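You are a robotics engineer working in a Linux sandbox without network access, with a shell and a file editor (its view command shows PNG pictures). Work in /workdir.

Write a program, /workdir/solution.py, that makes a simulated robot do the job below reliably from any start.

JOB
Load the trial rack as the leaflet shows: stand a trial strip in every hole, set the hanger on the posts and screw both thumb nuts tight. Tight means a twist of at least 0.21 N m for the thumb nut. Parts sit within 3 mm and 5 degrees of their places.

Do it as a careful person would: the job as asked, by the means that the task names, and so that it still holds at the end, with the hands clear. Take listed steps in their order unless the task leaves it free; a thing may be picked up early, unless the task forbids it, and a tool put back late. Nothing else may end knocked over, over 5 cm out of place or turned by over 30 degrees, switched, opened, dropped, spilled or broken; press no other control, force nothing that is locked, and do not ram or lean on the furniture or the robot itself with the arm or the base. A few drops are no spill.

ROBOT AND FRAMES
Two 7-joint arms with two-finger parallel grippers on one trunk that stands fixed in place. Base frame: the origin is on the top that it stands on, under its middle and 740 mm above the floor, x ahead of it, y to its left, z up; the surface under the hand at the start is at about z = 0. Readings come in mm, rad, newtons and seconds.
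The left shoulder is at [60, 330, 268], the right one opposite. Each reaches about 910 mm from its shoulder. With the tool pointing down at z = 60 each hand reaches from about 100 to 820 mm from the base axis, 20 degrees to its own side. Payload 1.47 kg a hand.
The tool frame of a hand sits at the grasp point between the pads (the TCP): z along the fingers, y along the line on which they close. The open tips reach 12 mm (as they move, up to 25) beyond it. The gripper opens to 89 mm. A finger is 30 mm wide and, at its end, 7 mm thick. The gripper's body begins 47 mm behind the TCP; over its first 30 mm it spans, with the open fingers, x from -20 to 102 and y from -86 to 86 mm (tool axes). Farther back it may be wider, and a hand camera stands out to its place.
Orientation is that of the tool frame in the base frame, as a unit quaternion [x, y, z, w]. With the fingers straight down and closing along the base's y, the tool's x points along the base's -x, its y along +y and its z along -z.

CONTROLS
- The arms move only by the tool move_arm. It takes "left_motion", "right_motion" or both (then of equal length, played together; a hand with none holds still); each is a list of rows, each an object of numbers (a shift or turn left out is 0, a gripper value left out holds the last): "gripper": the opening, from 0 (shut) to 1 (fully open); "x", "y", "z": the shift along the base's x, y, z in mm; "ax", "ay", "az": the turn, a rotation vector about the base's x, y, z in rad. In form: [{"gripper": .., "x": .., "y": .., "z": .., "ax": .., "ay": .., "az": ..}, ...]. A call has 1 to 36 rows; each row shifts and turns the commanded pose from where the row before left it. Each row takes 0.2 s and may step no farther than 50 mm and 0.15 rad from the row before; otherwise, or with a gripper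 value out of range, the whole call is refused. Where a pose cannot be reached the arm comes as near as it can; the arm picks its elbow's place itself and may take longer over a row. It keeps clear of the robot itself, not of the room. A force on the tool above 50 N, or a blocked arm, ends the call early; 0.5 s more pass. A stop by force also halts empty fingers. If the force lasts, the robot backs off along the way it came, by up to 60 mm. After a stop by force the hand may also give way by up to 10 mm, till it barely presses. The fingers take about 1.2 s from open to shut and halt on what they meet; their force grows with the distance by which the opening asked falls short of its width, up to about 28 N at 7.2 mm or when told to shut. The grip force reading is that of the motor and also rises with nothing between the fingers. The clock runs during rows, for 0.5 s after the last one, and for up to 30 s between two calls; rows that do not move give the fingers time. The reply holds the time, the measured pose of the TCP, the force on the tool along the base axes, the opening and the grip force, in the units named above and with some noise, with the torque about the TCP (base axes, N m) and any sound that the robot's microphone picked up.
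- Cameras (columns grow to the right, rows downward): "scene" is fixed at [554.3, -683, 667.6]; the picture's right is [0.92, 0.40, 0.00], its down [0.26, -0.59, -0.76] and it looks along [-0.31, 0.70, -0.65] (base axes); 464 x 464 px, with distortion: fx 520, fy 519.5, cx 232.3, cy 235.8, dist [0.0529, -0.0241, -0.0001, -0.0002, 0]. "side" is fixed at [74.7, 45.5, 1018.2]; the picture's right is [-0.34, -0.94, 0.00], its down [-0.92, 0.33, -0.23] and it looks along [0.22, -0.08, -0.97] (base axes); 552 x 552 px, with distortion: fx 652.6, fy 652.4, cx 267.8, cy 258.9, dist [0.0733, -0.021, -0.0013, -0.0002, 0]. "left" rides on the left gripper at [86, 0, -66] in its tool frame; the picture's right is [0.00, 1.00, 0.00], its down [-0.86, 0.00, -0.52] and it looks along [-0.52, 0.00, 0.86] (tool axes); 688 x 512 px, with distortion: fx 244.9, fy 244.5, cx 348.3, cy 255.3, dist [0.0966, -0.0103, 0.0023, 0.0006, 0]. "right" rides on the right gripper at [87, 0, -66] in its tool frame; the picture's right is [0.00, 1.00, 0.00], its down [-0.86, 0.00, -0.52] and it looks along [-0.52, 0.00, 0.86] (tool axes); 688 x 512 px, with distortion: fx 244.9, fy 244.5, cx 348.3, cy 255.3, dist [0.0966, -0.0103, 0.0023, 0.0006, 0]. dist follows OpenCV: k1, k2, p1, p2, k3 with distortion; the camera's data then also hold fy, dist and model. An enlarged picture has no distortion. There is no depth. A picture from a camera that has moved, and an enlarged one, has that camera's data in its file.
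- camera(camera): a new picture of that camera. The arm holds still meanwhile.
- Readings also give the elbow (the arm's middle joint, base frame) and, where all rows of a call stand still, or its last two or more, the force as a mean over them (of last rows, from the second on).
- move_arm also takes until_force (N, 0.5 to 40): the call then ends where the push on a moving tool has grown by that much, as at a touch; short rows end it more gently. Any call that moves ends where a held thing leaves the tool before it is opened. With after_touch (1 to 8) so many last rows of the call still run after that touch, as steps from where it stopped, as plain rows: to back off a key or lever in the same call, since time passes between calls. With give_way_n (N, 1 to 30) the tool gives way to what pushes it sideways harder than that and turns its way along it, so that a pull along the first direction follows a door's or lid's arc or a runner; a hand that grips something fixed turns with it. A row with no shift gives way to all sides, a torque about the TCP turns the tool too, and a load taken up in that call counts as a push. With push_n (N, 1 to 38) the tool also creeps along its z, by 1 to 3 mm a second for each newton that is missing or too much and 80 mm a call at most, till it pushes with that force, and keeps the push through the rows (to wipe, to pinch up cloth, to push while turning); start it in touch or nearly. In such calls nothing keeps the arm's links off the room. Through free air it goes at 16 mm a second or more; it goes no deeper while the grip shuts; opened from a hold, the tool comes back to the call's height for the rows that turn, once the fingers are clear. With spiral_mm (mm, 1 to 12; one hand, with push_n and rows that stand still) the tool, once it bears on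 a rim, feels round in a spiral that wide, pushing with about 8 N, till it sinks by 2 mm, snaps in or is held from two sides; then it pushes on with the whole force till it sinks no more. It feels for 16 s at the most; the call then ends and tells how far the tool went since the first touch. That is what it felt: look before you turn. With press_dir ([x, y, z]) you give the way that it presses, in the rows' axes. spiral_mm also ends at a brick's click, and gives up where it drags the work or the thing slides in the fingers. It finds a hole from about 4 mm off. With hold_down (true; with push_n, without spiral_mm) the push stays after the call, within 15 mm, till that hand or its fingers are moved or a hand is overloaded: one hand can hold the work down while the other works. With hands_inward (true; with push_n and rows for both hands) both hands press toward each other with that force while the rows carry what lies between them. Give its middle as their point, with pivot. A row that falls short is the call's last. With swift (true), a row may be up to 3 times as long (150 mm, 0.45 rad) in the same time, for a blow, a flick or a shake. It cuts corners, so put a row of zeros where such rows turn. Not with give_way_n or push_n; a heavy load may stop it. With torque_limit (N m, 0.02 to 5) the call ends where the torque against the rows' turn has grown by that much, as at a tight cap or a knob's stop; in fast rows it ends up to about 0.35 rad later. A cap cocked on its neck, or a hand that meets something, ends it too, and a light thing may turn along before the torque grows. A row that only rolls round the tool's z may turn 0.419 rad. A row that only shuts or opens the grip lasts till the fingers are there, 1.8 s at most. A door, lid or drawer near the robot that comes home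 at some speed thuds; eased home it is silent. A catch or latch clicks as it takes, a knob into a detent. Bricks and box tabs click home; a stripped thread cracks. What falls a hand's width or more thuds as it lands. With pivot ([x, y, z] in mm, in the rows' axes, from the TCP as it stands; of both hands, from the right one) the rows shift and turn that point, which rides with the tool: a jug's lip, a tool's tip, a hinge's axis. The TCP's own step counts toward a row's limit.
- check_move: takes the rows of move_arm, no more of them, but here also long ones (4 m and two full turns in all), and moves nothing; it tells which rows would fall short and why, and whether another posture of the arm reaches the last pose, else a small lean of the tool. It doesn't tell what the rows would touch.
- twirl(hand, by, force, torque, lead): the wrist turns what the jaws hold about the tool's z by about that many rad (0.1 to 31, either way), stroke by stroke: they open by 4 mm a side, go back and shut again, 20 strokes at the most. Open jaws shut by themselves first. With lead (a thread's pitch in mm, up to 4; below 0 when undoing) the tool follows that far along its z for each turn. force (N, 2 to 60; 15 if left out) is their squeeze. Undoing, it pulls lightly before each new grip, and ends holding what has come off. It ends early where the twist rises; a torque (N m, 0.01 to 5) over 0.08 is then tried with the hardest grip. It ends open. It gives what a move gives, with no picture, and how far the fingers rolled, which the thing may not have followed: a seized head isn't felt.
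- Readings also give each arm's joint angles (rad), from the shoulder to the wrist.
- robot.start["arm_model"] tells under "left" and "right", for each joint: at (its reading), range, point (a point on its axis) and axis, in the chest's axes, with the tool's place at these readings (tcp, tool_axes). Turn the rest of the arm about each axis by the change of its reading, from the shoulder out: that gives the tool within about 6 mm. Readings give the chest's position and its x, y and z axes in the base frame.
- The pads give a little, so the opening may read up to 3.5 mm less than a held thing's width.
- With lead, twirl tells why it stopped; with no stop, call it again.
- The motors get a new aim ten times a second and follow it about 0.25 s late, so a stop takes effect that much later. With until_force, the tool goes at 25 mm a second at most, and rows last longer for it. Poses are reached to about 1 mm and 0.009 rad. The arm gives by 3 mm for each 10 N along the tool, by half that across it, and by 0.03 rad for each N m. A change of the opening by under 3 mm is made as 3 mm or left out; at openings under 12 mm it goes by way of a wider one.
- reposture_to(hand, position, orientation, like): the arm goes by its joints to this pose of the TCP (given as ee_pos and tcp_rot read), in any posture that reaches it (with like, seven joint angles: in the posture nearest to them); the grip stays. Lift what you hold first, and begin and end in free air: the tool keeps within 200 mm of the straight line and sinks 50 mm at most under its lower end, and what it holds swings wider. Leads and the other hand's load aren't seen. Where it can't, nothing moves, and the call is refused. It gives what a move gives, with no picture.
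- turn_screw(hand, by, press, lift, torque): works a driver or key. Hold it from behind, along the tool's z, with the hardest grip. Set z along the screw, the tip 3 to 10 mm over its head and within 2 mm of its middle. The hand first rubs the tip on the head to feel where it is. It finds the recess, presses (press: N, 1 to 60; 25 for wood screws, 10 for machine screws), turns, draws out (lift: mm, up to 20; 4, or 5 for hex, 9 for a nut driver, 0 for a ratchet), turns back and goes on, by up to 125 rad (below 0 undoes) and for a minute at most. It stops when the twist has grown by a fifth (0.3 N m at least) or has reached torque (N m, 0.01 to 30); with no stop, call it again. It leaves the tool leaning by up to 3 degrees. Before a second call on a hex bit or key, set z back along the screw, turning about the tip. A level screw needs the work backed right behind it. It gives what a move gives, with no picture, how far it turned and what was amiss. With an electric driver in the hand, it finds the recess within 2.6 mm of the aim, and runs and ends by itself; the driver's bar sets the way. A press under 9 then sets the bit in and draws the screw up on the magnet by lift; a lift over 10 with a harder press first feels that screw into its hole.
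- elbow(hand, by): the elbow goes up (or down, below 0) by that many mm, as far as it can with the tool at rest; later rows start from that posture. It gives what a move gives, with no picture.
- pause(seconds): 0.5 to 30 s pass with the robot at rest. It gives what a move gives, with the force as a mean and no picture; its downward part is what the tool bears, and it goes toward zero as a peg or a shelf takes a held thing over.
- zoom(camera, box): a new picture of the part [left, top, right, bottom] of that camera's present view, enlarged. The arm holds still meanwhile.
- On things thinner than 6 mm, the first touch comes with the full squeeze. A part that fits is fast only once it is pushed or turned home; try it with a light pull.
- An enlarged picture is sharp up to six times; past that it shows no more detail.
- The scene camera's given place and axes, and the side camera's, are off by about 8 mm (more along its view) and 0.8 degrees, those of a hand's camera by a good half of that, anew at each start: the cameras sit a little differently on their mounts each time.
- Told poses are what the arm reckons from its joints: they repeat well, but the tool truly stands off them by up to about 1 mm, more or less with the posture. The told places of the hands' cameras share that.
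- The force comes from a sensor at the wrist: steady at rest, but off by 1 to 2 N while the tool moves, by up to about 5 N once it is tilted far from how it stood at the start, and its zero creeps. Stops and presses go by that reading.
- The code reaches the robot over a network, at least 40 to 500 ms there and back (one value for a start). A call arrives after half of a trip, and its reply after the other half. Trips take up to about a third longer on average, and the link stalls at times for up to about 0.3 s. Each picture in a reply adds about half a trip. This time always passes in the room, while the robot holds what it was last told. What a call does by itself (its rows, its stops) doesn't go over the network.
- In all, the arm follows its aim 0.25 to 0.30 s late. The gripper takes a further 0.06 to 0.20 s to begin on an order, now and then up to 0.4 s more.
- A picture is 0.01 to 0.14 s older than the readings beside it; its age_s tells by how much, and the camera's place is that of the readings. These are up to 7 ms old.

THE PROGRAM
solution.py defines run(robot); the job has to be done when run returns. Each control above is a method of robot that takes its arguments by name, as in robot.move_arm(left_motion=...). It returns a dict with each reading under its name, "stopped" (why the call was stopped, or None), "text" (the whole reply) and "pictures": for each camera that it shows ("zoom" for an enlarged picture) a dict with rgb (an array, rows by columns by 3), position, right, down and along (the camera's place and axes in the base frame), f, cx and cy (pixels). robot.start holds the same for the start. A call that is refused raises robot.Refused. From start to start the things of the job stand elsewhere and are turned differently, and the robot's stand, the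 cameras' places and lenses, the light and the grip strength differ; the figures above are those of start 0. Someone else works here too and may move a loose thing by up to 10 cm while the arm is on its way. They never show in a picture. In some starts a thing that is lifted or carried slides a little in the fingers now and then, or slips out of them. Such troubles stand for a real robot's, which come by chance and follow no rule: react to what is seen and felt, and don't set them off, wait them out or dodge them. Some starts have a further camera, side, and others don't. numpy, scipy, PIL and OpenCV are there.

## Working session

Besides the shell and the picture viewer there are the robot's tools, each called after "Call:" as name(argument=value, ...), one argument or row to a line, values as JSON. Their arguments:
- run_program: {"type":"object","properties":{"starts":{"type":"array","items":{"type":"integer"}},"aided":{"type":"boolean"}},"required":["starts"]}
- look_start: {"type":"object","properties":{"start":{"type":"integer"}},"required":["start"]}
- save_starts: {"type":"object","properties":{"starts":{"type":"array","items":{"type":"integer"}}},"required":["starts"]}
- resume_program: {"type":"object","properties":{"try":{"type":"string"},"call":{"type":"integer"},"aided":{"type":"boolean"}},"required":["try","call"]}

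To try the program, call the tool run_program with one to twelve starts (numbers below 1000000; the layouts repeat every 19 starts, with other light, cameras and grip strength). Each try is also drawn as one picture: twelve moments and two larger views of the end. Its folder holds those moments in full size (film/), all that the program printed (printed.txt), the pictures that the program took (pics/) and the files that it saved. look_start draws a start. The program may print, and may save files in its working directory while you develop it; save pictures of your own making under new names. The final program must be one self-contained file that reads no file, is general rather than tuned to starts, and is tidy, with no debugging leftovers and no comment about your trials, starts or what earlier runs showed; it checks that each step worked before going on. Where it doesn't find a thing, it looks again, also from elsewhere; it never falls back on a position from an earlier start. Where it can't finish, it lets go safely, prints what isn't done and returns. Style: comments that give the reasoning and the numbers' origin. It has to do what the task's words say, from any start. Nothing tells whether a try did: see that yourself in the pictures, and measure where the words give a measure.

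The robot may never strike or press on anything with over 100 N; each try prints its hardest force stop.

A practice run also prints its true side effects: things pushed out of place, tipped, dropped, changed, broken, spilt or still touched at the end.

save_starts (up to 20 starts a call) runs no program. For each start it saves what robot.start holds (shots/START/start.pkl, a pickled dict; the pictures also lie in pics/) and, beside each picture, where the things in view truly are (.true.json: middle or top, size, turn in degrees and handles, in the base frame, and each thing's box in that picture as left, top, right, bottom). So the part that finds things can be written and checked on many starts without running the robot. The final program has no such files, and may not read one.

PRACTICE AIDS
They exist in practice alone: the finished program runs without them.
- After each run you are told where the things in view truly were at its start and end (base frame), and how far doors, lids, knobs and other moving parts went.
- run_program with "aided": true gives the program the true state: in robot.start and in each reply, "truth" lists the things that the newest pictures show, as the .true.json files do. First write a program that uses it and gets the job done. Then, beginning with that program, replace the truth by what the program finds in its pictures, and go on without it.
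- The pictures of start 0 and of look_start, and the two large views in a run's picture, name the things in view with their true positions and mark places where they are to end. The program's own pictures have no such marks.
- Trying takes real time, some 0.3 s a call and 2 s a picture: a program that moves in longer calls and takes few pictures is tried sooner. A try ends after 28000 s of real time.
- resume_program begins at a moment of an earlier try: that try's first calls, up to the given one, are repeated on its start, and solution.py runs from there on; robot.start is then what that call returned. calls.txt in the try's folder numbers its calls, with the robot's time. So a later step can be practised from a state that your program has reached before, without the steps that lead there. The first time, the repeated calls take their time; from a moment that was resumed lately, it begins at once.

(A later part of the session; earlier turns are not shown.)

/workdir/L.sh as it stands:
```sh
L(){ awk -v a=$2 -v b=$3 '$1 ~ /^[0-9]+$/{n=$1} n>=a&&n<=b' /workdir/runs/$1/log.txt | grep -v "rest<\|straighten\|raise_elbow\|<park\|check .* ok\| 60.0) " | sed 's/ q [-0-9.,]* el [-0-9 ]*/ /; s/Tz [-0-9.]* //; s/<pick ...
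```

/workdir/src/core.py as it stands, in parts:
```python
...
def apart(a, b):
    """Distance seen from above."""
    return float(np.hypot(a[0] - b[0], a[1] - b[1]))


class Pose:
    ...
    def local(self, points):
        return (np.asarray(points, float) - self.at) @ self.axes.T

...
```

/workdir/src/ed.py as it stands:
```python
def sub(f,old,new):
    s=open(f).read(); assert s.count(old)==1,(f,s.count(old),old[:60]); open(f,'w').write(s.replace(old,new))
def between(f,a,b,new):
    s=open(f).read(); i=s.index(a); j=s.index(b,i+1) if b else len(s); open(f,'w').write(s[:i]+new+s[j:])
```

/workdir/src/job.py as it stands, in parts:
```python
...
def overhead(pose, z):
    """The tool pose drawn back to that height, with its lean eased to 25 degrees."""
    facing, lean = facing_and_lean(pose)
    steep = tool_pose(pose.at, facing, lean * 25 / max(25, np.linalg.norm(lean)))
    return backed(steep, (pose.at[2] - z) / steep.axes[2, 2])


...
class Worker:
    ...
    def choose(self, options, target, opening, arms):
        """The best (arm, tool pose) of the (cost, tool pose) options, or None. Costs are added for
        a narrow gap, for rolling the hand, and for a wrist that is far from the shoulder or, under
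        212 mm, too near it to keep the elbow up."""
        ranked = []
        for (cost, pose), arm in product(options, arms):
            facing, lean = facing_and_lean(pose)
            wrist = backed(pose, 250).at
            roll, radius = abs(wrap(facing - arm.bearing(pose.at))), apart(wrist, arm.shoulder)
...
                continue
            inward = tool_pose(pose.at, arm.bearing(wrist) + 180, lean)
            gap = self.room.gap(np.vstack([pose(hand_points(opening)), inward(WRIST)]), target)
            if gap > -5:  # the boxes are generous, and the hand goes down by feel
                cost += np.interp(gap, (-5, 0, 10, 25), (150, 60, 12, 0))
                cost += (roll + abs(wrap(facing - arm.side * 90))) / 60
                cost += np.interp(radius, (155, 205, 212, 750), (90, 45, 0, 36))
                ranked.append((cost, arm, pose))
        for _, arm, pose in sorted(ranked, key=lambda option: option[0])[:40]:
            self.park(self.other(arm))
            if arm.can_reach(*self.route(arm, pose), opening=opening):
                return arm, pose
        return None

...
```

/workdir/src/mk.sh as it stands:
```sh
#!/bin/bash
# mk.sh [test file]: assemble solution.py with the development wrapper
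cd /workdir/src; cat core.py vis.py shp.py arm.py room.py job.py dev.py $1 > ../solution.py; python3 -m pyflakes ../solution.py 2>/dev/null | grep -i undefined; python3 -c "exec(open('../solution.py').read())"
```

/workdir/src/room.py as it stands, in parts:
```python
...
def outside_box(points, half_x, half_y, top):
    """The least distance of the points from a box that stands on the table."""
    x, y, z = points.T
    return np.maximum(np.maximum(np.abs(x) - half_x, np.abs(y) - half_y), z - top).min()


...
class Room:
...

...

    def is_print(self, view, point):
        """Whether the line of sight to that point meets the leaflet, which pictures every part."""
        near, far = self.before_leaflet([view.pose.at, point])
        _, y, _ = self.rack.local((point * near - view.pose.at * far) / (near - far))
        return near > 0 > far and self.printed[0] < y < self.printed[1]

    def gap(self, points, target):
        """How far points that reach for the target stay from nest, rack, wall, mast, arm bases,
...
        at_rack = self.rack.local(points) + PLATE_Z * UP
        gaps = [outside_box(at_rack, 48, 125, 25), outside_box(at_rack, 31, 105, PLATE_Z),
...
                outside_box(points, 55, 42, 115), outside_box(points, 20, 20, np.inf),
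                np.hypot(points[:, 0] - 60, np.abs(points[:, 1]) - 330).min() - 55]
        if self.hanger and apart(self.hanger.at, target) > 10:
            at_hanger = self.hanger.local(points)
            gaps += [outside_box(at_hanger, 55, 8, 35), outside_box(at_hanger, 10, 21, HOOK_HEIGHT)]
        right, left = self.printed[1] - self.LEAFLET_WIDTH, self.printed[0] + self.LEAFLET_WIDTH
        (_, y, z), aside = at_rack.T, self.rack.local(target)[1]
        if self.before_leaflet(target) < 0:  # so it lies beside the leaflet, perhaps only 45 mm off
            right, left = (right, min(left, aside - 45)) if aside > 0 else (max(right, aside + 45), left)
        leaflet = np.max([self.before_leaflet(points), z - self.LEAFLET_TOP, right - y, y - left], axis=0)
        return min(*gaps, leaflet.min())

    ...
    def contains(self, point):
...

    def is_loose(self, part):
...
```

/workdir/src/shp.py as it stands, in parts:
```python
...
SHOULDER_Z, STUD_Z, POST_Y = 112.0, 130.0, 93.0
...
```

```bash
cd /workdir/src && python3 - <<'E'
from ed import *
sub('room.py','''        """Whether it is in this workplace, with room for a hand to roll in front of the wall."""
        x, y, _ = self.rack.local(point)
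        return np.hypot(x, y) < 520 and x < self.WALL - 110 and point[0] > 0
''','''        """Whether it is within this workplace."""
        return apart(point, self.rack.at) < 520 and point[0] > 0 and self.before_wall([point]) > 0
''')
sub('room.py','''    def is_print(''','''    def before_wall(self, points):
        return self.WALL - self.rack.local(points)[:, 0].max()

    def is_print(''')
sub('room.py','''outside_box(at_rack, 24, 105, STUD_Z),
''','''outside_box(at_rack, 24, 105, STUD_Z), self.before_wall(points),
''')
sub('room.py','''nest, rack, mast, arm bases, hanger
        and leaflet."""''','''nest, rack, wall, mast, arm bases,
        hanger and leaflet."""''')
sub('job.py','''            behind = self.room.rack.local(overhead(pose, 550).at)[0]
            if roll > 168 or not 155 < radius < 750 or behind > self.room.WALL - 110:
''','''            can_roll = self.room.before_wall([overhead(pose, z).at for z in (300, 550)]) > 110
            if roll > 168 or not 155 < radius < 750 or not can_roll:
''')
E
./mk.sh; time python3 g1.py
```

```text
0|150 3.6|2s|[0, 102, 3, 207]|h(124,-46) r f-13 l0 g39|n(217,-35) r f45 l0 g28|n(572,-225) r f-90 l20 g23
1|119 -0.3|1s|[0, 3, 469, 521]|s(385,-253) r f-89 l0 g18|h(169,-38) r f2 l0 g30|n(148,144) l f-45 l0 g39|n(109,-233) r f45 l25 g28
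2|134 0.7|1s|[1, 1, 330, 547, 597]|s(402,220) l f95 l0 g19|h(204,-51) r f-4 l0 g30|n(234,103) l f180 l10 g14|n(112,-82) r f0 l0 g19
3|155 2.3|1s|[1, 0, 165, 397]|h(188,-34) r f-50 l0 g63|n(474,5) r f15 l10 g8|n(194,128) l f89 l0 g42
4|179 -3.4|2s|[1, 2, 538]|h(201,-9) r f33 l0 g32|n(442,142) l f0 l0 g14|n(90,-157) r f-59 l10 g39
5|136 4.0|2s|[2, 2, 381, 494, 545]|s(385,-253) r f-89 l0 g19|h(199,-34) r f4 l0 g30|n(107,-183) r f45 l15 g45|n(96,95) l f-90 l0 g15
6|161 -1.8|2s|[2, 0, 588]|h(230,-100) r f0 l0 g30|n(259,41) l f180 l0 g16|n(159,-91) r f0 l0 g48
7|174 0.8|2s|[0, 3, 313]|h(251,37) l f0 l0 g30|n(196,195) l f75 l10 g44|n(489,-77) r f-165 l0 g15
8|140 5.6|2s|[1, 2, 484]|s(435,-203) r f-89 l0 g17|h(235,29) l f2 l0 g30|n(209,193) l f59 l10 g42|n(437,85) l f15 l0 g6
9|141 0.8|1s|[0, 138, 3, 338]|h(113,-135) r f-72 l5 g49|n(599,234) l f89 l20 g23|n(460,-119) l f-149 l0 g9
10|175 -2.3|1s|[1, 2, 427]|h(205,54) l f-26 l0 g30|n(377,428) l f29 l0 g96|n(462,87) l f59 l10 g14
11|154 -2.4|2s|[4, 3, 487, 568, 619]|h(158,11) l f-2 l0 g30|n(129,209) r f-30 l0 g29|n(40,-147) r f150 l10 g27
12|154 -3.5|2s|[4, 6, 269, 203]|h(134,-104) r f-73 l0 g50|n(221,145) l f29 l0 g38|n(411,-284) r f0 l0 g86
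13|133 1.2|2s|[5, 2, 354]|h(131,-179) l f-5 l0 g42|n(169,10) l f-45 l0 g27|n(392,-218) r f-45 l0 g6
14|143 1.7|1s|[1, 3, 452, 583]|h(249,63) l f-2 l0 g30|n(183,269) l f15 l20 g46|n(140,49) l f0 l0 g29
15|166 -3.9|1s|[2, 4, 481, 568]|h(171,-41) r f7 l0 g30|n(363,303) l f0 l0 g33|n(69,-163) r f75 l10 g26
16|166 -2.7|1s|[2, 3, 141, 167, 381]|s(170,-359) r f-92 l25 g28|s(199,-358) r f-92 l20 g50|h(140,-55) r f0 l0 g30|n(69,-217) r f59 l25 g29|n(377,-177) r f45 l0 g12
17|159 -4.8|1s|[1, 1, 400, 535]|h(176,-61) r f-1 l0 g30|n(407,34) l f-45 l0 g11|n(68,-180) r f59 l15 g45
18|184 -0.7|2s|[0, 2, 237, 440]|h(183,-39) r f-22 l0 g30|n(428,-4) l f45 l0 g22|n(94,112) l f-90 l0 g24
real	0m39.672s
user	0m41.484s
sys	0m1.395s
```

Call:
run_program(
  starts=[133,134,135,136,137,138,139,141,142,146,149,150],
  aided=true,
)

```text
start 133: the program ran to its end; ended at 1690 s after 824 calls; force stops 0; side effects: none; picture: runs/031_start133/film.png
truly, at the start (base frame, mm): trial strip middle [250.0, 213.0, 14.0], turned -92.0 degrees; trial strip middle [282.0, 211.0, 14.0], turned -90.0 degrees; trial strip middle [316.0, 212.0, 14.0], turned -89.0 degrees; trial strip middle [350.0, 218.0, 14.0], turned -85.0 degrees; trial strip middle [384.0, 217.0, 14.0], turned -87.0 degrees; trial strip middle [423.0, 209.0, 14.0], turned -86.0 degrees; trial strip middle [452.0, 220.0, 14.0], turned -85.0 degrees; trial strip middle [264.0, -260.0, 14.0], turned -90.0 degrees; trial strip middle [299.0, -258.0, 14.0], turned -93.0 degrees; trial strip middle [333.0, -255.0, 14.0], turned -89.0 degrees; trial strip middle [368.0, -255.0, 14.0], turned -97.0 degrees; trial strip middle [401.0, -253.0, 14.0], turned -95.0 degrees; trial strip middle [454.0, -253.0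, 14.0], turned -87.0 degrees; rack hanger middle [124.0, -46.0, 66.0], turned 77.0 degrees; thumb nut middle [217.0, -35.0, 7.0], turned 67.0 degrees; thumb nut middle [572.0, -225.0, 7.0], turned -130.0 degrees
truly, at the end (base frame, mm): trial strip middle [344.0, -86.0, 60.0], turned 75.0 degrees; trial strip middle [344.0, -65.0, 60.0], turned 75.0 degrees; trial strip middle [344.0, -43.0, 60.0], turned 75.0 degrees; trial strip middle [345.0, -21.0, 60.0], turned 75.0 degrees; trial strip middle [344.0, 1.0, 60.0], turned 75.0 degrees; trial strip middle [345.0, 23.0, 60.0], turned 75.0 degrees; trial strip middle [345.0, 46.0, 60.0], turned 76.0 degrees; trial strip middle [367.0, 34.0, 60.0], turned -104.0 degrees; trial strip middle [367.0, 12.0, 60.0], turned -104.0 degrees; trial strip middle [366.0, -10.0, 60.0], turned -104.0 degrees; trial strip middle [366.0, -31.0, 60.0], turned -102.0 degrees; trial strip middle [366.0, -54.0, 60.0], turned -180.0 degrees; trial strip middle [367.0, -76.0, 60.0], turned -104.0 degrees; rack hanger middle [356.0, -21.0, 178.0], turned -90.0 degrees; thumb nut middle [356.0, 72.0, 122.0], turned 81.0 degrees; thumb nut middle [355.0, -114.0, 122.0], turned -99.0 degrees
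[822] Done: the rack is loaded and both nuts are tight.
real 2677 s

start 134: the program ran to its end; ended at 1618 s after 820 calls; force stops 0; side effects: none; picture: runs/031_start134/film.png
truly, at the start (base frame, mm): trial strip middle [198.0, 214.0, 14.0], turned -91.0 degrees; trial strip middle [232.0, 211.0, 14.0], turned -90.0 degrees; trial strip middle [266.0, 212.0, 14.0], turned -89.0 degrees; trial strip middle [300.0, 218.0, 14.0], turned -85.0 degrees; trial strip middle [342.0, 217.0, 14.0], turned -86.0 degrees; trial strip middle [368.0, 211.0, 14.0], turned -89.0 degrees; trial strip middle [402.0, 220.0, 14.0], turned -85.0 degrees; trial strip middle [220.0, -259.0, 14.0], turned -90.0 degrees; trial strip middle [249.0, -258.0, 14.0], turned -93.0 degrees; trial strip middle [283.0, -255.0, 14.0], turned -89.0 degrees; trial strip middle [317.0, -253.0, 14.0], turned -95.0 degrees; trial strip middle [351.0, -253.0, 14.0], turned -95.0 degrees; trial strip middle [385.0, -253.0, 14.0], turned -90.0 degrees; rack hanger middle [169.0, -38.0, 66.0], turned -88.0 degrees; thumb nut middle [148.0, 144.0, 7.0], turned 66.0 degrees; thumb nut middle [109.0, -233.0, 7.0], turned 107.0 degrees
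truly, at the end (base frame, mm): trial strip middle [294.0, -86.0, 60.0], turned -90.0 degrees; trial strip middle [295.0, -64.0, 60.0], turned -90.0 degrees; trial strip middle [295.0, -42.0, 60.0], turned -91.0 degrees; trial strip middle [295.0, -21.0, 60.0], turned -90.0 degrees; trial strip middle [295.0, 1.0, 60.0], turned -90.0 degrees; trial strip middle [295.0, 24.0, 60.0], turned -90.0 degrees; trial strip middle [296.0, 45.0, 60.0], turned -90.0 degrees; trial strip middle [317.0, 35.0, 60.0], turned 87.0 degrees; trial strip middle [317.0, 12.0, 60.0], turned 91.0 degrees; trial strip middle [317.0, -10.0, 60.0], turned 91.0 degrees; trial strip middle [317.0, -32.0, 60.0], turned 91.0 degrees; trial strip middle [316.0, -54.0, 60.0], turned 91.0 degrees; trial strip middle [316.0, -76.0, 60.0], turned 91.0 degrees; rack hanger middle [306.0, -21.0, 178.0], turned -90.0 degrees; thumb nut middle [306.0, 72.0, 122.0], turned 19.0 degrees; thumb nut middle [305.0, -114.0, 122.0], turned -1.0 degrees
[818] Done: the rack is loaded and both nuts are tight.
real 2642 s

start 135: the program ran to its end; ended at 2214 s after 1078 calls; force stops 0; side effects: none; picture: runs/031_start135/film.png
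truly, at the start (base frame, mm): trial strip middle [201.0, 216.0, 14.0], turned -88.0 degrees; trial strip middle [228.0, 211.0, 14.0], turned -88.0 degrees; trial strip middle [263.0, 214.0, 14.0], turned -91.0 degrees; trial strip middle [300.0, 217.0, 14.0], turned -83.0 degrees; trial strip middle [334.0, 217.0, 14.0], turned -87.0 degrees; trial strip middle [368.0, 211.0, 14.0], turned -89.0 degrees; trial strip middle [402.0, 220.0, 14.0], turned -85.0 degrees; trial strip middle [205.0, -261.0, 14.0], turned -98.0 degrees; trial strip middle [246.0, -254.0, 14.0], turned -97.0 degrees; trial strip middle [283.0, -255.0, 14.0], turned -89.0 degrees; trial strip middle [312.0, -254.0, 14.0], turned -92.0 degrees; trial strip middle [352.0, -254.0, 14.0], turned -91.0 degrees; trial strip middle [385.0, -253.0, 14.0], turned -90.0 degrees; rack hanger middle [204.0, -51.0, 66.0], turned 86.0 degrees; thumb nut middle [234.0, 103.0, 7.0], turned -36.0 degrees; thumb nut middle [112.0, -82.0, 7.0], turned -27.0 degrees
truly, at the end (base frame, mm): trial strip middle [294.0, -86.0, 60.0], turned 67.0 degrees; trial strip middle [293.0, -64.0, 60.0], turned 67.0 degrees; trial strip middle [293.0, -42.0, 60.0], turned 67.0 degrees; trial strip middle [293.0, -20.0, 60.0], turned 67.0 degrees; trial strip middle [293.0, 2.0, 60.0], turned 67.0 degrees; trial strip middle [292.0, 24.0, 60.0], turned 67.0 degrees; trial strip middle [294.0, 46.0, 60.0], turned 67.0 degrees; trial strip middle [315.0, 35.0, 60.0], turned -113.0 degrees; trial strip middle [316.0, 14.0, 60.0], turned -108.0 degrees; trial strip middle [315.0, -9.0, 60.0], turned -113.0 degrees; trial strip middle [315.0, -31.0, 60.0], turned -113.0 degrees; trial strip middle [315.0, -53.0, 60.0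], turned -113.0 degrees; trial strip middle [315.0, -75.0, 60.0], turned -113.0 degrees; rack hanger middle [305.0, -19.0, 178.0], turned -90.0 degrees; thumb nut middle [-42.0, -286.0, 13.0], turned 52.0 degrees; thumb nut middle [304.0, 73.0, 122.0], turned 40.0 degrees
[59] Trying again: the rack's holes did not show clearly.
[117] Trying again: the rack's holes did not show clearly.
[747] Trying again: the part slipped out of the left hand.
[1076] Stopped, because no nut was found that could be picked up. Not done: putting on the right nut, tightening the right nut.
real 3058 s

start 136: the program ran to its end; ended at 1474 s after 851 calls; force stops 0; side effects: none; picture: runs/031_start136/film.png
truly, at the start (base frame, mm): trial strip middle [248.0, 264.0, 14.0], turned -91.0 degrees; trial strip middle [289.0, 259.0, 14.0], turned -98.0 degrees; trial strip middle [316.0, 262.0, 14.0], turned -89.0 degrees; trial strip middle [344.0, 265.0, 14.0], turned -84.0 degrees; trial strip middle [384.0, 267.0, 14.0], turned -87.0 degrees; trial strip middle [423.0, 260.0, 14.0], turned -94.0 degrees; trial strip middle [452.0, 270.0, 14.0], turned -85.0 degrees; trial strip middle [265.0, -208.0, 14.0], turned -93.0 degrees; trial strip middle [299.0, -208.0, 14.0], turned -93.0 degrees; trial strip middle [333.0, -205.0, 14.0], turned -89.0 degrees; trial strip middle [362.0, -204.0, 14.0], turned -99.0 degrees; trial strip middle [401.0, -203.0, 14.0], turned -95.0 degrees; trial strip middle [435.0, -203.0, 14.0], turned -90.0 degrees; rack hanger middle [188.0, -34.0, 66.0], turned -140.0 degrees; thumb nut middle [474.0, 5.0, 7.0], turned 77.0 degrees; thumb nut middle [194.0, 128.0, 7.0], turned 123.0 degrees
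truly, at the end (base frame, mm): trial strip middle [343.0, -35.0, 60.0], turned 69.0 degrees; trial strip middle [343.0, -13.0, 60.0], turned 80.0 degrees; trial strip middle [344.0, 8.0, 60.0], turned 84.0 degrees; trial strip middle [343.0, 30.0, 60.0], turned 86.0 degrees; trial strip middle [344.0, 53.0, 60.0], turned 89.0 degrees; trial strip middle [344.0, 73.0, 60.0], turned 89.0 degrees; trial strip middle [344.0, 97.0, 60.0], turned 90.0 degrees; trial strip middle [367.0, 85.0, 60.0], turned -91.0 degrees; trial strip middle [366.0, 64.0, 60.0], turned 92.0 degrees; trial strip middle [366.0, 41.0, 60.0], turned -92.0 degrees; trial strip middle [367.0, 19.0, 60.0], turned -95.0 degrees; trial strip middle [365.0, -2.0, 60.0], turned -100.0 degrees; trial strip middle [365.0, -25.0, 60.0], turned -143.0 degrees; rack hanger middle [356.0, 30.0, 178.0], turned -90.0 degrees; thumb nut middle [356.0, 123.0, 122.0], turned 126.0 degrees; thumb nut middle [354.0, -63.0, 122.0], turned -30.0 degrees
[849] Done: the rack is loaded and both nuts are tight.
real 2527 s

start 137: the program ran to its end; ended at 1467 s after 827 calls; force stops 0; side effects: none; picture: runs/031_start137/film.png
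truly, at the start (base frame, mm): trial strip middle [248.0, 264.0, 14.0], turned -91.0 degrees; trial strip middle [290.0, 260.0, 14.0], turned -95.0 degrees; trial strip middle [316.0, 262.0, 14.0], turned -89.0 degrees; trial strip middle [350.0, 268.0, 14.0], turned -85.0 degrees; trial strip middle [384.0, 267.0, 14.0], turned -87.0 degrees; trial strip middle [418.0, 261.0, 14.0], turned -89.0 degrees; trial strip middle [452.0, 270.0, 14.0], turned -85.0 degrees; trial strip middle [265.0, -208.0, 14.0], turned -93.0 degrees; trial strip middle [299.0, -208.0, 14.0], turned -93.0 degrees; trial strip middle [333.0, -205.0, 14.0], turned -89.0 degrees; trial strip middle [367.0, -203.0, 14.0], turned -95.0 degrees; trial strip middle [410.0, -204.0, 14.0], turned -92.0 degrees; trial strip middle [435.0, -203.0, 14.0], turned -90.0 degrees; rack hanger middle [201.0, -9.0, 66.0], turned -57.0 degrees; thumb nut middle [442.0, 142.0, 7.0], turned 10.0 degrees; thumb nut middle [90.0, -157.0, 7.0], turned -172.0 degrees
truly, at the end (base frame, mm): trial strip middle [343.0, -37.0, 60.0], turned 69.0 degrees; trial strip middle [344.0, -15.0, 60.0], turned 78.0 degrees; trial strip middle [343.0, 8.0, 60.0], turned 75.0 degrees; trial strip middle [344.0, 29.0, 60.0], turned 77.0 degrees; trial strip middle [343.0, 53.0, 60.0], turned 88.0 degrees; trial strip middle [344.0, 74.0, 60.0], turned 74.0 degrees; trial strip middle [344.0, 96.0, 60.0], turned 77.0 degrees; trial strip middle [365.0, 84.0, 60.0], turned -119.0 degrees; trial strip middle [366.0, 62.0, 60.0], turned -123.0 degrees; trial strip middle [366.0, 40.0, 60.0], turned -128.0 degrees; trial strip middle [365.0, 19.0, 60.0], turned -110.0 degrees; trial strip middle [365.0, -3.0, 60.0], turned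 -114.0 degrees; trial strip middle [365.0, -24.0, 60.0], turned 112.0 degrees; rack hanger middle [355.0, 31.0, 178.0], turned -91.0 degrees; thumb nut middle [355.0, 123.0, 122.0], turned 24.0 degrees; thumb nut middle [354.0, -63.0, 122.0], turned 77.0 degrees
[825] Done: the rack is loaded and both nuts are tight.
real 2507 s

start 138: the program ran to its end; ended at 1500 s after 832 calls; force stops 0; side effects: none; picture: runs/031_start138/film.png
truly, at the start (base frame, mm): trial strip middle [198.0, 214.0, 14.0], turned -91.0 degrees; trial strip middle [232.0, 211.0, 14.0], turned -90.0 degrees; trial strip middle [266.0, 212.0, 14.0], turned -89.0 degrees; trial strip middle [307.0, 214.0, 14.0], turned -86.0 degrees; trial strip middle [334.0, 217.0, 14.0], turned -87.0 degrees; trial strip middle [360.0, 211.0, 14.0], turned -91.0 degrees; trial strip middle [392.0, 220.0, 14.0], turned -81.0 degrees; trial strip middle [210.0, -261.0, 14.0], turned -89.0 degrees; trial strip middle [247.0, -255.0, 14.0], turned -86.0 degrees; trial strip middle [283.0, -255.0, 14.0], turned -89.0 degrees; trial strip middle [317.0, -253.0, 14.0], turned -95.0 degrees; trial strip middle [351.0, -253.0, 14.0], turned -95.0 degrees; trial strip middle [385.0, -253.0, 14.0], turned -90.0 degrees; rack hanger middle [199.0, -34.0, 66.0], turned -86.0 degrees; thumb nut middle [107.0, -183.0, 7.0], turned -178.0 degrees; thumb nut middle [96.0, 95.0, 7.0], turned -130.0 degrees
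truly, at the end (base frame, mm): trial strip middle [293.0, -85.0, 60.0], turned 88.0 degrees; trial strip middle [294.0, -64.0, 60.0], turned 89.0 degrees; trial strip middle [294.0, -40.0, 60.0], turned 90.0 degrees; trial strip middle [294.0, -20.0, 60.0], turned 90.0 degrees; trial strip middle [294.0, 3.0, 60.0], turned 90.0 degrees; trial strip middle [295.0, 24.0, 60.0], turned 89.0 degrees; trial strip middle [295.0, 46.0, 60.0], turned 90.0 degrees; trial strip middle [316.0, 35.0, 60.0], turned -88.0 degrees; trial strip middle [316.0, 14.0, 60.0], turned -90.0 degrees; trial strip middle [316.0, -9.0, 60.0], turned -90.0 degrees; trial strip middle [316.0, -31.0, 60.0], turned -90.0 degrees; trial strip middle [316.0, -53.0, 60.0], turned -90.0 degrees; trial strip middle [315.0, -74.0, 60.0], turned -91.0 degrees; rack hanger middle [305.0, -19.0, 178.0], turned -91.0 degrees; thumb nut middle [304.0, -112.0, 122.0], turned 85.0 degrees; thumb nut middle [306.0, 74.0, 122.0], turned 137.0 degrees
[830] Done: the rack is loaded and both nuts are tight.
real 2559 s

start 139: the program ran to its end; ended at 1651 s after 973 calls; force stops 0; side effects: none; picture: runs/031_start139/film.png
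truly, at the start (base frame, mm): trial strip middle [256.0, 165.0, 14.0], turned -94.0 degrees; trial strip middle [291.0, 157.0, 14.0], turned -89.0 degrees; trial strip middle [316.0, 162.0, 14.0], turned -89.0 degrees; trial strip middle [355.0, 164.0, 14.0], turned -88.0 degrees; trial strip middle [384.0, 166.0, 14.0], turned -87.0 degrees; trial strip middle [418.0, 161.0, 14.0], turned -89.0 degrees; trial strip middle [452.0, 170.0, 14.0], turned -85.0 degrees; trial strip middle [251.0, -312.0, 14.0], turned -95.0 degrees; trial strip middle [299.0, -308.0, 14.0], turned -93.0 degrees; trial strip middle [333.0, -305.0, 14.0], turned -89.0 degrees; trial strip middle [367.0, -303.0, 14.0], turned -95.0 degrees; trial strip middle [401.0, -303.0, 14.0], turned -95.0 degrees; trial strip middle [435.0, -303.0, 14.0], turned -90.0 degrees; rack hanger middle [230.0, -100.0, 66.0], turned -89.0 degrees; thumb nut middle [259.0, 41.0, 7.0], turned 20.0 degrees; thumb nut middle [159.0, -91.0, 7.0], turned 71.0 degrees
truly, at the end (base frame, mm): trial strip middle [344.0, -136.0, 60.0], turned -17.0 degrees; trial strip middle [344.0, -114.0, 60.0], turned -17.0 degrees; trial strip middle [344.0, -94.0, 60.0], turned -16.0 degrees; trial strip middle [344.0, -71.0, 60.0], turned -16.0 degrees; trial strip middle [344.0, -49.0, 60.0], turned -17.0 degrees; trial strip middle [344.0, -26.0, 60.0], turned -16.0 degrees; trial strip middle [345.0, -5.0, 60.0], turned -16.0 degrees; trial strip middle [366.0, -15.0, 60.0], turned 160.0 degrees; trial strip middle [367.0, -37.0, 60.0], turned 163.0 degrees; trial strip middle [366.0, -60.0, 60.0], turned 163.0 degrees; trial strip middle [366.0, -82.0, 60.0], turned 163.0 degrees; trial strip middle [365.0, -104.0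, 60.0], turned 164.0 degrees; trial strip middle [366.0, -126.0, 60.0], turned 162.0 degrees; rack hanger middle [355.0, -70.0, 178.0], turned -91.0 degrees; thumb nut middle [356.0, 22.0, 122.0], turned -1.0 degrees; thumb nut middle [354.0, -164.0, 122.0], turned -1.0 degrees
[971] Done: the rack is loaded and both nuts are tight.
real 2715 s

start 141: the program ran to its end; ended at 1773 s after 908 calls; force stops 0; side effects: none; picture: runs/031_start141/film.png
truly, at the start (base frame, mm): trial strip middle [249.0, 265.0, 14.0], turned -95.0 degrees; trial strip middle [286.0, 261.0, 14.0], turned -90.0 degrees; trial strip middle [316.0, 262.0, 14.0], turned -89.0 degrees; trial strip middle [350.0, 268.0, 14.0], turned -85.0 degrees; trial strip middle [384.0, 267.0, 14.0], turned -87.0 degrees; trial strip middle [418.0, 261.0, 14.0], turned -89.0 degrees; trial strip middle [452.0, 270.0, 14.0], turned -85.0 degrees; trial strip middle [265.0, -208.0, 14.0], turned -93.0 degrees; trial strip middle [301.0, -203.0, 14.0], turned -93.0 degrees; trial strip middle [339.0, -205.0, 14.0], turned -93.0 degrees; trial strip middle [367.0, -203.0, 14.0], turned -95.0 degrees; trial strip middle [401.0, -203.0, 14.0], turned -95.0 degrees; trial strip middle [435.0, -203.0, 14.0], turned -90.0 degrees; rack hanger middle [235.0, 29.0, 66.0], turned -88.0 degrees; thumb nut middle [209.0, 193.0, 7.0], turned -107.0 degrees; thumb nut middle [437.0, 85.0, 7.0], turned 7.0 degrees
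truly, at the end (base frame, mm): trial strip middle [343.0, -35.0, 60.0], turned -150.0 degrees; trial strip middle [344.0, -14.0, 60.0], turned -150.0 degrees; trial strip middle [343.0, 9.0, 60.0], turned -150.0 degrees; trial strip middle [344.0, 30.0, 60.0], turned -150.0 degrees; trial strip middle [344.0, 53.0, 60.0], turned -150.0 degrees; trial strip middle [345.0, 75.0, 60.0], turned -152.0 degrees; trial strip middle [344.0, 98.0, 60.0], turned -72.0 degrees; trial strip middle [365.0, 86.0, 60.0], turned 18.0 degrees; trial strip middle [366.0, 63.0, 60.0], turned 29.0 degrees; trial strip middle [366.0, 42.0, 60.0], turned 28.0 degrees; trial strip middle [366.0, 20.0, 60.0], turned 28.0 degrees; trial strip middle [365.0, -2.0, 60.0], turned 28.0 degrees; trial strip middle [366.0, -24.0, 60.0], turned 27.0 degrees; rack hanger middle [355.0, 31.0, 178.0], turned -91.0 degrees; thumb nut middle [354.0, -62.0, 122.0], turned 82.0 degrees; thumb nut middle [356.0, 124.0, 122.0], turned -1.0 degrees
[905] Done: the rack is loaded and both nuts are tight.
real 2749 s

start 142: the program ran to its end; ended at 1616 s after 886 calls; force stops 0; side effects: none; picture: runs/031_start142/film.png
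truly, at the start (base frame, mm): trial strip middle [248.0, 214.0, 14.0], turned -91.0 degrees; trial strip middle [278.0, 210.0, 14.0], turned -96.0 degrees; trial strip middle [317.0, 216.0, 14.0], turned -92.0 degrees; trial strip middle [350.0, 218.0, 14.0], turned -85.0 degrees; trial strip middle [392.0, 216.0, 14.0], turned -83.0 degrees; trial strip middle [418.0, 211.0, 14.0], turned -89.0 degrees; trial strip middle [452.0, 220.0, 14.0], turned -85.0 degrees; trial strip middle [252.0, -261.0, 14.0], turned -90.0 degrees; trial strip middle [299.0, -258.0, 14.0], turned -93.0 degrees; trial strip middle [333.0, -255.0, 14.0], turned -89.0 degrees; trial strip middle [367.0, -253.0, 14.0], turned -95.0 degrees; trial strip middle [401.0, -253.0, 14.0], turned -95.0 degrees; trial strip middle [435.0, -253.0, 14.0], turned -90.0 degrees; rack hanger middle [113.0, -135.0, 66.0], turned -162.0 degrees; thumb nut middle [599.0, 234.0, 7.0], turned 142.0 degrees; thumb nut middle [460.0, -119.0, 7.0], turned 26.0 degrees
truly, at the end (base frame, mm): trial strip middle [344.0, -86.0, 60.0], turned 45.0 degrees; trial strip middle [344.0, -64.0, 60.0], turned 41.0 degrees; trial strip middle [345.0, -41.0, 60.0], turned 43.0 degrees; trial strip middle [345.0, -20.0, 60.0], turned 46.0 degrees; trial strip middle [346.0, 2.0, 60.0], turned 44.0 degrees; trial strip middle [345.0, 25.0, 60.0], turned 45.0 degrees; trial strip middle [345.0, 47.0, 60.0], turned 45.0 degrees; trial strip middle [367.0, 36.0, 60.0], turned -133.0 degrees; trial strip middle [367.0, 13.0, 60.0], turned -133.0 degrees; trial strip middle [367.0, -9.0, 60.0], turned -134.0 degrees; trial strip middle [367.0, -30.0, 60.0], turned -132.0 degrees; trial strip middle [367.0, -52.0, 60.0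], turned -135.0 degrees; trial strip middle [366.0, -74.0, 60.0], turned -134.0 degrees; rack hanger middle [357.0, -19.0, 178.0], turned -90.0 degrees; thumb nut middle [356.0, -112.0, 122.0], turned -69.0 degrees; thumb nut middle [356.0, 74.0, 122.0], turned 112.0 degrees
[752] Trying again: the nut was not gripped squarely.
[777] Trying again: the left hand did not arrive.
[884] Done: the rack is loaded and both nuts are tight.
real 2663 s

start 146: the program ran to its end; ended at 1858 s after 851 calls; force stops 0; side effects: none; picture: runs/031_start146/film.png
truly, at the start (base frame, mm): trial strip middle [198.0, 114.0, 14.0], turned -91.0 degrees; trial strip middle [232.0, 111.0, 14.0], turned -90.0 degrees; trial strip middle [266.0, 112.0, 14.0], turned -89.0 degrees; trial strip middle [300.0, 118.0, 14.0], turned -85.0 degrees; trial strip middle [335.0, 117.0, 14.0], turned -89.0 degrees; trial strip middle [368.0, 111.0, 14.0], turned -89.0 degrees; trial strip middle [402.0, 120.0, 14.0], turned -85.0 degrees; trial strip middle [215.0, -358.0, 14.0], turned -93.0 degrees; trial strip middle [249.0, -358.0, 14.0], turned -93.0 degrees; trial strip middle [287.0, -353.0, 14.0], turned -89.0 degrees; trial strip middle [317.0, -353.0, 14.0], turned -95.0 degrees; trial strip middle [351.0, -353.0, 14.0], turned -95.0 degrees; trial strip middle [385.0, -353.0, 14.0], turned -90.0 degrees; rack hanger middle [131.0, -179.0, 66.0], turned -95.0 degrees; thumb nut middle [169.0, 10.0, 7.0], turned 76.0 degrees; thumb nut middle [392.0, -218.0, 7.0], turned -73.0 degrees
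truly, at the end (base frame, mm): trial strip middle [294.0, -185.0, 60.0], turned 91.0 degrees; trial strip middle [293.0, -163.0, 60.0], turned 91.0 degrees; trial strip middle [293.0, -142.0, 60.0], turned 91.0 degrees; trial strip middle [294.0, -119.0, 60.0], turned 90.0 degrees; trial strip middle [293.0, -98.0, 60.0], turned 90.0 degrees; trial strip middle [294.0, -75.0, 60.0], turned 91.0 degrees; trial strip middle [294.0, -54.0, 60.0], turned 90.0 degrees; trial strip middle [316.0, -64.0, 60.0], turned -89.0 degrees; trial strip middle [316.0, -86.0, 60.0], turned -86.0 degrees; trial strip middle [316.0, -108.0, 60.0], turned -90.0 degrees; trial strip middle [316.0, -130.0, 60.0], turned -90.0 degrees; trial strip middle [315.0, -153.0, 60.0], turned -89.0 degrees; trial strip middle [316.0, -175.0, 60.0], turned -89.0 degrees; rack hanger middle [305.0, -120.0, 178.0], turned -90.0 degrees; thumb nut middle [304.0, -212.0, 122.0], turned 15.0 degrees; thumb nut middle [305.0, -26.0, 122.0], turned 35.0 degrees
[849] Done: the rack is loaded and both nuts are tight.
real 2869 s

start 149: the program ran to its end; ended at 1056 s after 694 calls; force stops 0; side effects: none; picture: runs/031_start149/film.png
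truly, at the start (base frame, mm): trial strip middle [147.0, 113.0, 14.0], turned -91.0 degrees; trial strip middle [182.0, 111.0, 14.0], turned -90.0 degrees; trial strip middle [216.0, 112.0, 14.0], turned -89.0 degrees; trial strip middle [250.0, 118.0, 14.0], turned -85.0 degrees; trial strip middle [284.0, 117.0, 14.0], turned -87.0 degrees; trial strip middle [318.0, 111.0, 14.0], turned -89.0 degrees; trial strip middle [352.0, 120.0, 14.0], turned -85.0 degrees; trial strip middle [170.0, -359.0, 14.0], turned -92.0 degrees; trial strip middle [199.0, -358.0, 14.0], turned -93.0 degrees; trial strip middle [238.0, -355.0, 14.0], turned -84.0 degrees; trial strip middle [267.0, -353.0, 14.0], turned -95.0 degrees; trial strip middle [301.0, -353.0, 14.0], turned -95.0 degrees; trial strip middle [355.0, -353.0, 14.0], turned -83.0 degrees; rack hanger middle [140.0, -55.0, 66.0], turned -90.0 degrees; thumb nut middle [69.0, -217.0, 7.0], turned 76.0 degrees; thumb nut middle [377.0, -177.0, 7.0], turned -99.0 degrees
truly, at the end (base frame, mm): trial strip middle [147.0, 113.0, 14.0], turned -91.0 degrees; trial strip middle [182.0, 111.0, 14.0], turned -90.0 degrees; trial strip middle [216.0, 112.0, 14.0], turned -89.0 degrees; trial strip middle [250.0, 118.0, 14.0], turned -85.0 degrees; trial strip middle [284.0, 117.0, 14.0], turned -87.0 degrees; trial strip middle [318.0, 111.0, 14.0], turned -89.0 degrees; trial strip middle [352.0, 120.0, 14.0], turned -85.0 degrees; trial strip middle [170.0, -359.0, 14.0], turned -92.0 degrees; trial strip middle [199.0, -358.0, 14.0], turned -93.0 degrees; trial strip middle [238.0, -355.0, 14.0], turned -84.0 degrees; trial strip middle [267.0, -353.0, 14.0], turned -95.0 degrees; trial strip middle [301.0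, -353.0, 14.0], turned -95.0 degrees; trial strip middle [355.0, -353.0, 14.0], turned -83.0 degrees; rack hanger middle [140.0, -55.0, 66.0], turned -90.0 degrees; thumb nut middle [69.0, -217.0, 7.0], turned 76.0 degrees; thumb nut middle [377.0, -177.0, 7.0], turned -99.0 degrees
[59] Trying again: the rack's holes did not show clearly.
[116] Trying again: the rack's holes did not show clearly.
[174] Trying again: the rack's holes did not show clearly.
[231] Trying again: the rack's holes did not show clearly.
[289] Trying again: the rack's holes did not show clearly.
[346] Trying again: the rack's holes did not show clearly.
[403] Trying again: the rack's holes did not show clearly.
[461] Trying again: the rack's holes did not show clearly.
[518] Trying again: the rack's holes did not show clearly.
[576] Trying again: the rack's holes did not show clearly.
[634] Trying again: the rack's holes did not show clearly.
[691] Trying again: the rack's holes did not show clearly.
[694] Stopped, because it failed again and again. Not done: finding the rack, strip 1, strip 2, strip 3, strip 4, strip 5, strip 6, strip 7, strip 8, strip 9, strip 10, strip 11, strip 12, strip 13, the hanger, putting on the left nut, tightening the left nut, putting on the right nut, tightening the right nut.
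real 1639 s

start 150: the program ran to its end; ended at 1731 s after 1003 calls; force stops 0; side effects: none; picture: runs/031_start150/film.png
truly, at the start (base frame, mm): trial strip middle [198.0, 164.0, 14.0], turned -91.0 degrees; trial strip middle [232.0, 161.0, 14.0], turned -90.0 degrees; trial strip middle [266.0, 162.0, 14.0], turned -89.0 degrees; trial strip middle [300.0, 168.0, 14.0], turned -85.0 degrees; trial strip middle [334.0, 167.0, 14.0], turned -87.0 degrees; trial strip middle [368.0, 161.0, 14.0], turned -89.0 degrees; trial strip middle [402.0, 170.0, 14.0], turned -85.0 degrees; trial strip middle [215.0, -308.0, 14.0], turned -93.0 degrees; trial strip middle [249.0, -308.0, 14.0], turned -93.0 degrees; trial strip middle [276.0, -306.0, 14.0], turned -95.0 degrees; trial strip middle [317.0, -303.0, 14.0], turned -95.0 degrees; trial strip middle [351.0, -303.0, 14.0], turned -95.0 degrees; trial strip middle [385.0, -303.0, 14.0], turned -90.0 degrees; rack hanger middle [176.0, -61.0, 66.0], turned 89.0 degrees; thumb nut middle [407.0, 34.0, 7.0], turned -97.0 degrees; thumb nut middle [68.0, -180.0, 7.0], turned -90.0 degrees
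truly, at the end (base frame, mm): trial strip middle [294.0, -137.0, 60.0], turned 89.0 degrees; trial strip middle [294.0, -115.0, 60.0], turned 89.0 degrees; trial strip middle [294.0, -93.0, 60.0], turned 89.0 degrees; trial strip middle [294.0, -70.0, 60.0], turned 87.0 degrees; trial strip middle [294.0, -49.0, 60.0], turned 89.0 degrees; trial strip middle [294.0, -27.0, 60.0], turned 89.0 degrees; trial strip middle [294.0, -5.0, 60.0], turned 88.0 degrees; trial strip middle [315.0, -16.0, 60.0], turned -89.0 degrees; trial strip middle [316.0, -37.0, 60.0], turned -89.0 degrees; trial strip middle [316.0, -59.0, 60.0], turned -92.0 degrees; trial strip middle [316.0, -82.0, 60.0], turned -91.0 degrees; trial strip middle [316.0, -103.0, 60.0], turned -91.0 degrees; trial strip middle [316.0, -125.0, 60.0], turned -91.0 degrees; rack hanger middle [305.0, -71.0, 178.0], turned -90.0 degrees; thumb nut middle [305.0, 22.0, 122.0], turned 117.0 degrees; thumb nut middle [305.0, -164.0, 124.0], turned 23.0 degrees
[966] Trying again: the nut did not show on its post.
[971] Trying again: the nut did not show on its post.
[976] Trying again: the nut did not show on its post.
[981] Trying again: the nut did not show on its post.
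[986] Trying again: the nut did not show on its post.
[991] Trying again: the nut did not show on its post.
[996] Trying again: the nut did not show on its post.
[1001] Trying again: the nut did not show on its post.
[1003] Stopped, because it failed again and again. Not done: tightening the right nut.
real 2886 s
```

```bash
cd /workdir; . ./L.sh; L 031_start149 0 60 200 | grep "fit\|calibrate"; L 031_start135 0 60 200 | grep "fit"; echo; L 031_start150 925 972 200 | cut -c1-170
```

```text
21 43 R move<travel<calibrate<survey [ 248. -119.7 189.4] 90.3 [-0. 0.2] F -0.2 0.0 0.0 op 88.8 
23 ZOOM 4 right look<calibrate<survey
 fit rack [ 257.4 -121.41 65.16] yaw -0.0 d [ 0.4 2.59 5.16 0.14 -0.33 -0.03] share 1.00
24 48 R move<travel<calibrate<survey [248.4 -49.8 189.5] -0.2 [-0.3 0. ] F -0.1 -0.1 -0.1 op 88.8 
26 ZOOM 5 right look<calibrate<survey
 fit rack [ 252.82 -125.08 66.1 ] yaw -0.0 d [ 2.82 2.92 6.1 -0.57 -0.48 -0. ] share 1.00
27 51 R move<travel<calibrate<survey [ 247.5 -190.6 189.3] 0.0 [ 0.5 -0.1] F -0.2 -0.1 -0.1 op 88.8 
29 ZOOM 6 right look<calibrate<survey
 fit rack [ 253.08 -125.09 64.44] yaw -0.1 d [ 2.08 -1.09 4.44 -0.55 -0.44 -0.08] share 1.00
30 54 R move<travel<calibrate<survey [ 247.6 -119.7 330.3] -0.1 [-0.2 0.1] F -0.2 -0.1 -0.1 op 88.8 
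32 ZOOM 7 right look<calibrate<survey
 fit rack [ 253.57 -126.38 64.99] yaw -0.1 d [ 1.57 0.62 4.99 -0.55 -0.6 -0.09] share 1.00
33 59 R move<travel<calibrate<survey [ 248.1 -119.7 330.5] -90.2 [-0.2 0. ] F -0.1 -0.1 -0.1 op 88.8 
36 ZOOM 8 right look<calibrate<survey
 fit rack [ 248.21 -121.91 64.49] yaw -0.1 d [ 0.21 -0.91 4.49 -0.29 0.27 -0.09] share 1.00
37 63 R move<travel<calibrate<survey [ 247.4 -100.9 189.8] -90.0 [-0.2 0.2] F -0.2 -0.1 0.0 op 88.8 
39 ZOOM 9 right look<calibrate<survey
 fit rack [ 249.06 -120.89 65.08] yaw -0.1 d [ 0.06 -1.89 5.08 -0.43 0.3 -0.07] share 1.00
42 75 L move<travel<calibrate<survey [ 253.7 -121.7 190.3] -90.1 [ 0.2 -0.1] F 0.3 -0.2 -0.2 op 88.8 
44 ZOOM 10 left look<calibrate<survey
45 79 L move<travel<calibrate<survey [ 253.8 -191.5 190.5] 0.1 [0.1 0.1] F 0.4 -0.1 -0.4 op 88.8 
47 ZOOM 11 left look<calibrate<survey
48 83 L move<travel<calibrate<survey [253.1 -50.9 189.1] -0.1 [-0.3 -0.1] F 0.1 0.4 -0.1 op 88.8 
50 ZOOM 12 left look<calibrate<survey
51 86 L move<travel<calibrate<survey [ 253. -121.6 330. ] -0.0 [ 0.3 -0.3] F 0.0 -0.1 -0.7 op 88.8 
53 ZOOM 13 left look<calibrate<survey
 fit rack [ 256.49 -123.02 74.23] yaw 0.2 d [ 4.3 0.22 14.23 0.24 0.36 0.25] share 1.00
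54 91 L move<travel<calibrate<survey [ 253.3 -121.1 330. ] 90.4 [-0.1 -0.2] F 0.1 -0.1 -0.5 op 88.8 
56 ZOOM 14 left look<calibrate<survey
 fit rack [ 255.23 -118.22 74.23] yaw 0.2 d [ 0.04 4.01 14.23 -0.2 0.34 0.22] share 1.00
57 94 L move<travel<calibrate<survey [ 252.2 -142. 190.8] 90.2 [-0.1 -0.1] F 0.0 -0.1 -0.1 op 88.8 
59 ZOOM 15 left look<calibrate<survey
 fit rack [304. -20.01 60.75] yaw -0.1 d [ 1. -0.01 0.75 0.08 0.28 -0.11] share 1.00
 fit rack [303.65 -19.65 60.43] yaw -0.1 d [-0.35 0.35 0.43 0.36 -0.21 -0.11] share 1.00
 fit rack [304.14 -19.53 61.5 ] yaw -0.2 d [ 0.14 -0.53 1.5 0.51 -0.13 -0.15] share 1.00
 fit rack [303.82 -18.48 60.95] yaw -0.1 d [ 0.82 -0.48 0.95 0.33 -0.55 -0.1 ] share 1.00
 fit rack [304.98 -18.97 61.04] yaw -0.1 d [-0.02 0.03 1.04 0.18 -0.17 -0.13] share 1.00
 fit rack [304.5 -19.36 61.2 ] yaw -0.2 d [ 0.5 -0.36 1.2 0.23 -0.15 -0.17] share 1.00
 fit rack [309.92 -20.39 71.44] yaw 0.1 d [ 5.67 4.15 11.44 0.05 0.29 0.08] share 1.00
 fit rack [309.47 -20.13 71.43] yaw 0.0 d [ 3.22 -0.59 11.43 0.09 0.39 0.05] share 1.00
 fit rack [305.17 -13.58 71.35] yaw 0.1 d [-0.08 2.97 11.35 -0.01 0.05 0.07] share 1.00

925 1566 L turn<tighten [ 304. -163.1 141. ] 36.4 [-1.3 -0.9] F 2.1 -1.3 -0.4 op 27.7 
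926 1567 L turn<tighten [ 304. -163.2 141. ] 32.2 [-1.4 -1. ] F 1.6 -2.2 -0.3 op 27.7 
927 1568 L turn<tighten [ 304. -163.2 140.9] 28.5 [-1.4 -0.8] F 2.1 -2.1 -0.5 op 27.7 
928 1570 L turn<tighten [ 303.8 -163.2 141. ] 24.1 [-1.6 -0.9] F 1.9 -1.8 -0.3 op 27.7 
929 1571 L turn<tighten [ 303.7 -163.2 141. ] 20.5 [-1.6 -1. ] F 1.9 -1.8 -0.7 op 27.7 
930 1572 L turn<tighten [ 304. -163.2 140.9] 16.4 [-1.5 -0.8] F 1.8 -2.1 -0.5 op 27.7 
931 1573 L turn<tighten [ 303.8 -163.3 141. ] 12.3 [-1.5 -0.7] F 2.1 -1.7 -0.2 op 27.7 
932 1574 L turn<tighten [ 303.9 -163.3 141. ] 8.4 [-1.7 -0.6] F 2.1 -2.2 -0.4 op 27.7 
933 1576 L turn<tighten [ 303.9 -163.3 141. ] 4.2 [-1.7 -0.4] F 1.5 -1.8 -0.3 op 27.7 
934 1577 L turn<tighten [ 303.9 -163.4 141. ] 0.2 [-1.7 -0.5] F 2.3 -1.8 -0.5 op 27.7 
935 1578 L grip<tighten [ 302.9 -162.9 141. ] 0.2 [-1.7 -0.5] F -0.2 0.2 -0.6 op 36.3 
936 1581 L move<travel<find_nut<tighten [ 305.8 -163.4 210.1] -89.4 [0.3 0. ] F -0.6 0.1 -0.6 op 36.3 
938 ZOOM 96 left look<find_nut<tighten
 T rack hanger (305.0, -71.0, 178.0) -90.0 0
 T thumb nut (304.0, 22.0, 122.0) 117.0 0
 T thumb nut (304.0, -164.0, 124.0) -97.0 0
 fit nut [ 303.47 -165.6 124.11] yaw 0.0 d [-1.27 -0.94 -0.89 0. 0. 0. ] share 0.40
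939 1586 L move<tighten [ 304.2 -165.2 179.2] 40.0 [ 0.2 -0.2] F 0.1 -0.1 0.0 op 36.3 
940 1589 L feel<tighten [ 302.7 -165.6 143.8] 39.8 [0.3 0.2] F -0.1 0.2 -0.5 op 36.3 
942 1590 L settle<tighten [ 303.6 -166.2 143.1] 39.8 [0. 1.] F -0.2 0.3 -0.4 op 36.3 
944 1592 L settle<tighten [ 304. -166.3 141.8] 39.9 [0.5 0.8] F 0.0 0.1 -0.3 op 36.3 
946 1594 L settle<tighten [ 304.4 -166.2 141. ] 39.9 [1.6 0.9] F -0.2 0.0 -0.4 op 36.3 
947 1596 L grip<tighten [ 303.5 -165.8 141.1] 39.8 [1.7 1. ] F -1.9 2.3 0.5 op 28.1 
948 1604 L turn<tighten [ 305.5 -163.7 140.5] -173.7 [-0.8 0.3] F -0.4 0.3 0.1 op 28.1 STOP stopped in row 27 (left hand): the torque grew by the amount asked; the comman
949 1605 L grip<tighten [ 305.5 -163.7 140.4] -173.7 [-0.8 0.3] F -0.2 0.2 -0.4 op 36.7 
950 1608 L turn<tighten [ 306. -164. 140.1] 40.2 [1. 0.5] F 0.0 0.0 -0.4 op 36.7 
952 1610 L grip<tighten [ 305.8 -163.3 140.6] 40.2 [1. 0.5] F -0.4 0.2 -0.2 op 27.7 
953 1611 L turn<tighten [ 305.5 -163.6 140.5] 36.4 [0.9 0.1] F -0.7 0.6 -0.4 op 27.3 
954 1613 L turn<tighten [ 305.1 -163.8 140.5] 32.3 [0.8 0. ] F 0.7 0.2 -0.6 op 25.7 
955 1614 L turn<tighten [ 305.1 -163.9 140.5] 28.4 [ 0.9 -0.1] F 0.2 -0.1 -0.4 op 25.7 
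956 1615 L turn<tighten [ 305.1 -163.9 140.5] 24.5 [ 0.9 -0.2] F -0.4 -0.2 -0.3 op 25.7 
957 1616 L turn<tighten [ 305.1 -164. 140.5] 20.1 [ 0.8 -0.2] F 0.4 0.3 -0.1 op 25.7 
958 1618 L turn<tighten [ 305.1 -164. 140.5] 16.6 [ 0.8 -0.2] F 0.2 -0.2 -0.3 op 25.7 
959 1619 L turn<tighten [ 305.2 -164.1 140.5] 12.1 [ 0.8 -0.4] F -0.3 -0.6 -0.2 op 25.7 
960 1620 L turn<tighten [ 305.1 -164.1 140.4] 8.1 [ 0.7 -0.4] F 0.1 -2.6 -0.1 op 25.7 
961 1621 L turn<tighten [ 305.1 -164.1 140.4] 4.4 [ 0.6 -0.4] F 0.4 -3.1 0.1 op 25.7 
962 1622 L turn<tighten [ 305.1 -164.1 140.4] 0.3 [ 0.6 -0.5] F 0.1 -2.9 -0.3 op 25.7 
963 1624 L grip<tighten [ 305.2 -163.9 140.3] 0.3 [ 1.1 -0.6] F -0.4 -0.1 -0.7 op 36.7 
964 1626 L move<travel<find_nut<tighten [ 305.9 -165. 209.8] -89.2 [0.2 0.1] F 0.5 -0.4 -0.1 op 36.7 
966 ZOOM 97 left look<find_nut<tighten
 T thumb nut (305.0, 22.0, 122.0) 117.0 0
 T thumb nut (305.0, -164.0, 124.0) 23.0 0
 fit nut [ 303.91 -165.71 123.78] yaw 0.0 d [-0.84 -1.04 -1.22 0. 0. 0. ] share 0.31
PRINT Trying again: the nut did not show on its post.
969 1641 L move<travel<find_nut<tighten [ 304.8 -164.4 210.4] -89.2 [0.2 0.1] F -0.2 -0.4 -0.2 op 36.7 
971 ZOOM 98 left look<find_nut<tighten
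 fit nut [ 304.04 -165.55 123.89] yaw 0.0 d [-0.71 -0.88 -1.11 0. 0. 0. ] share 0.31
PRINT Trying again: the nut did not show on its post.
```

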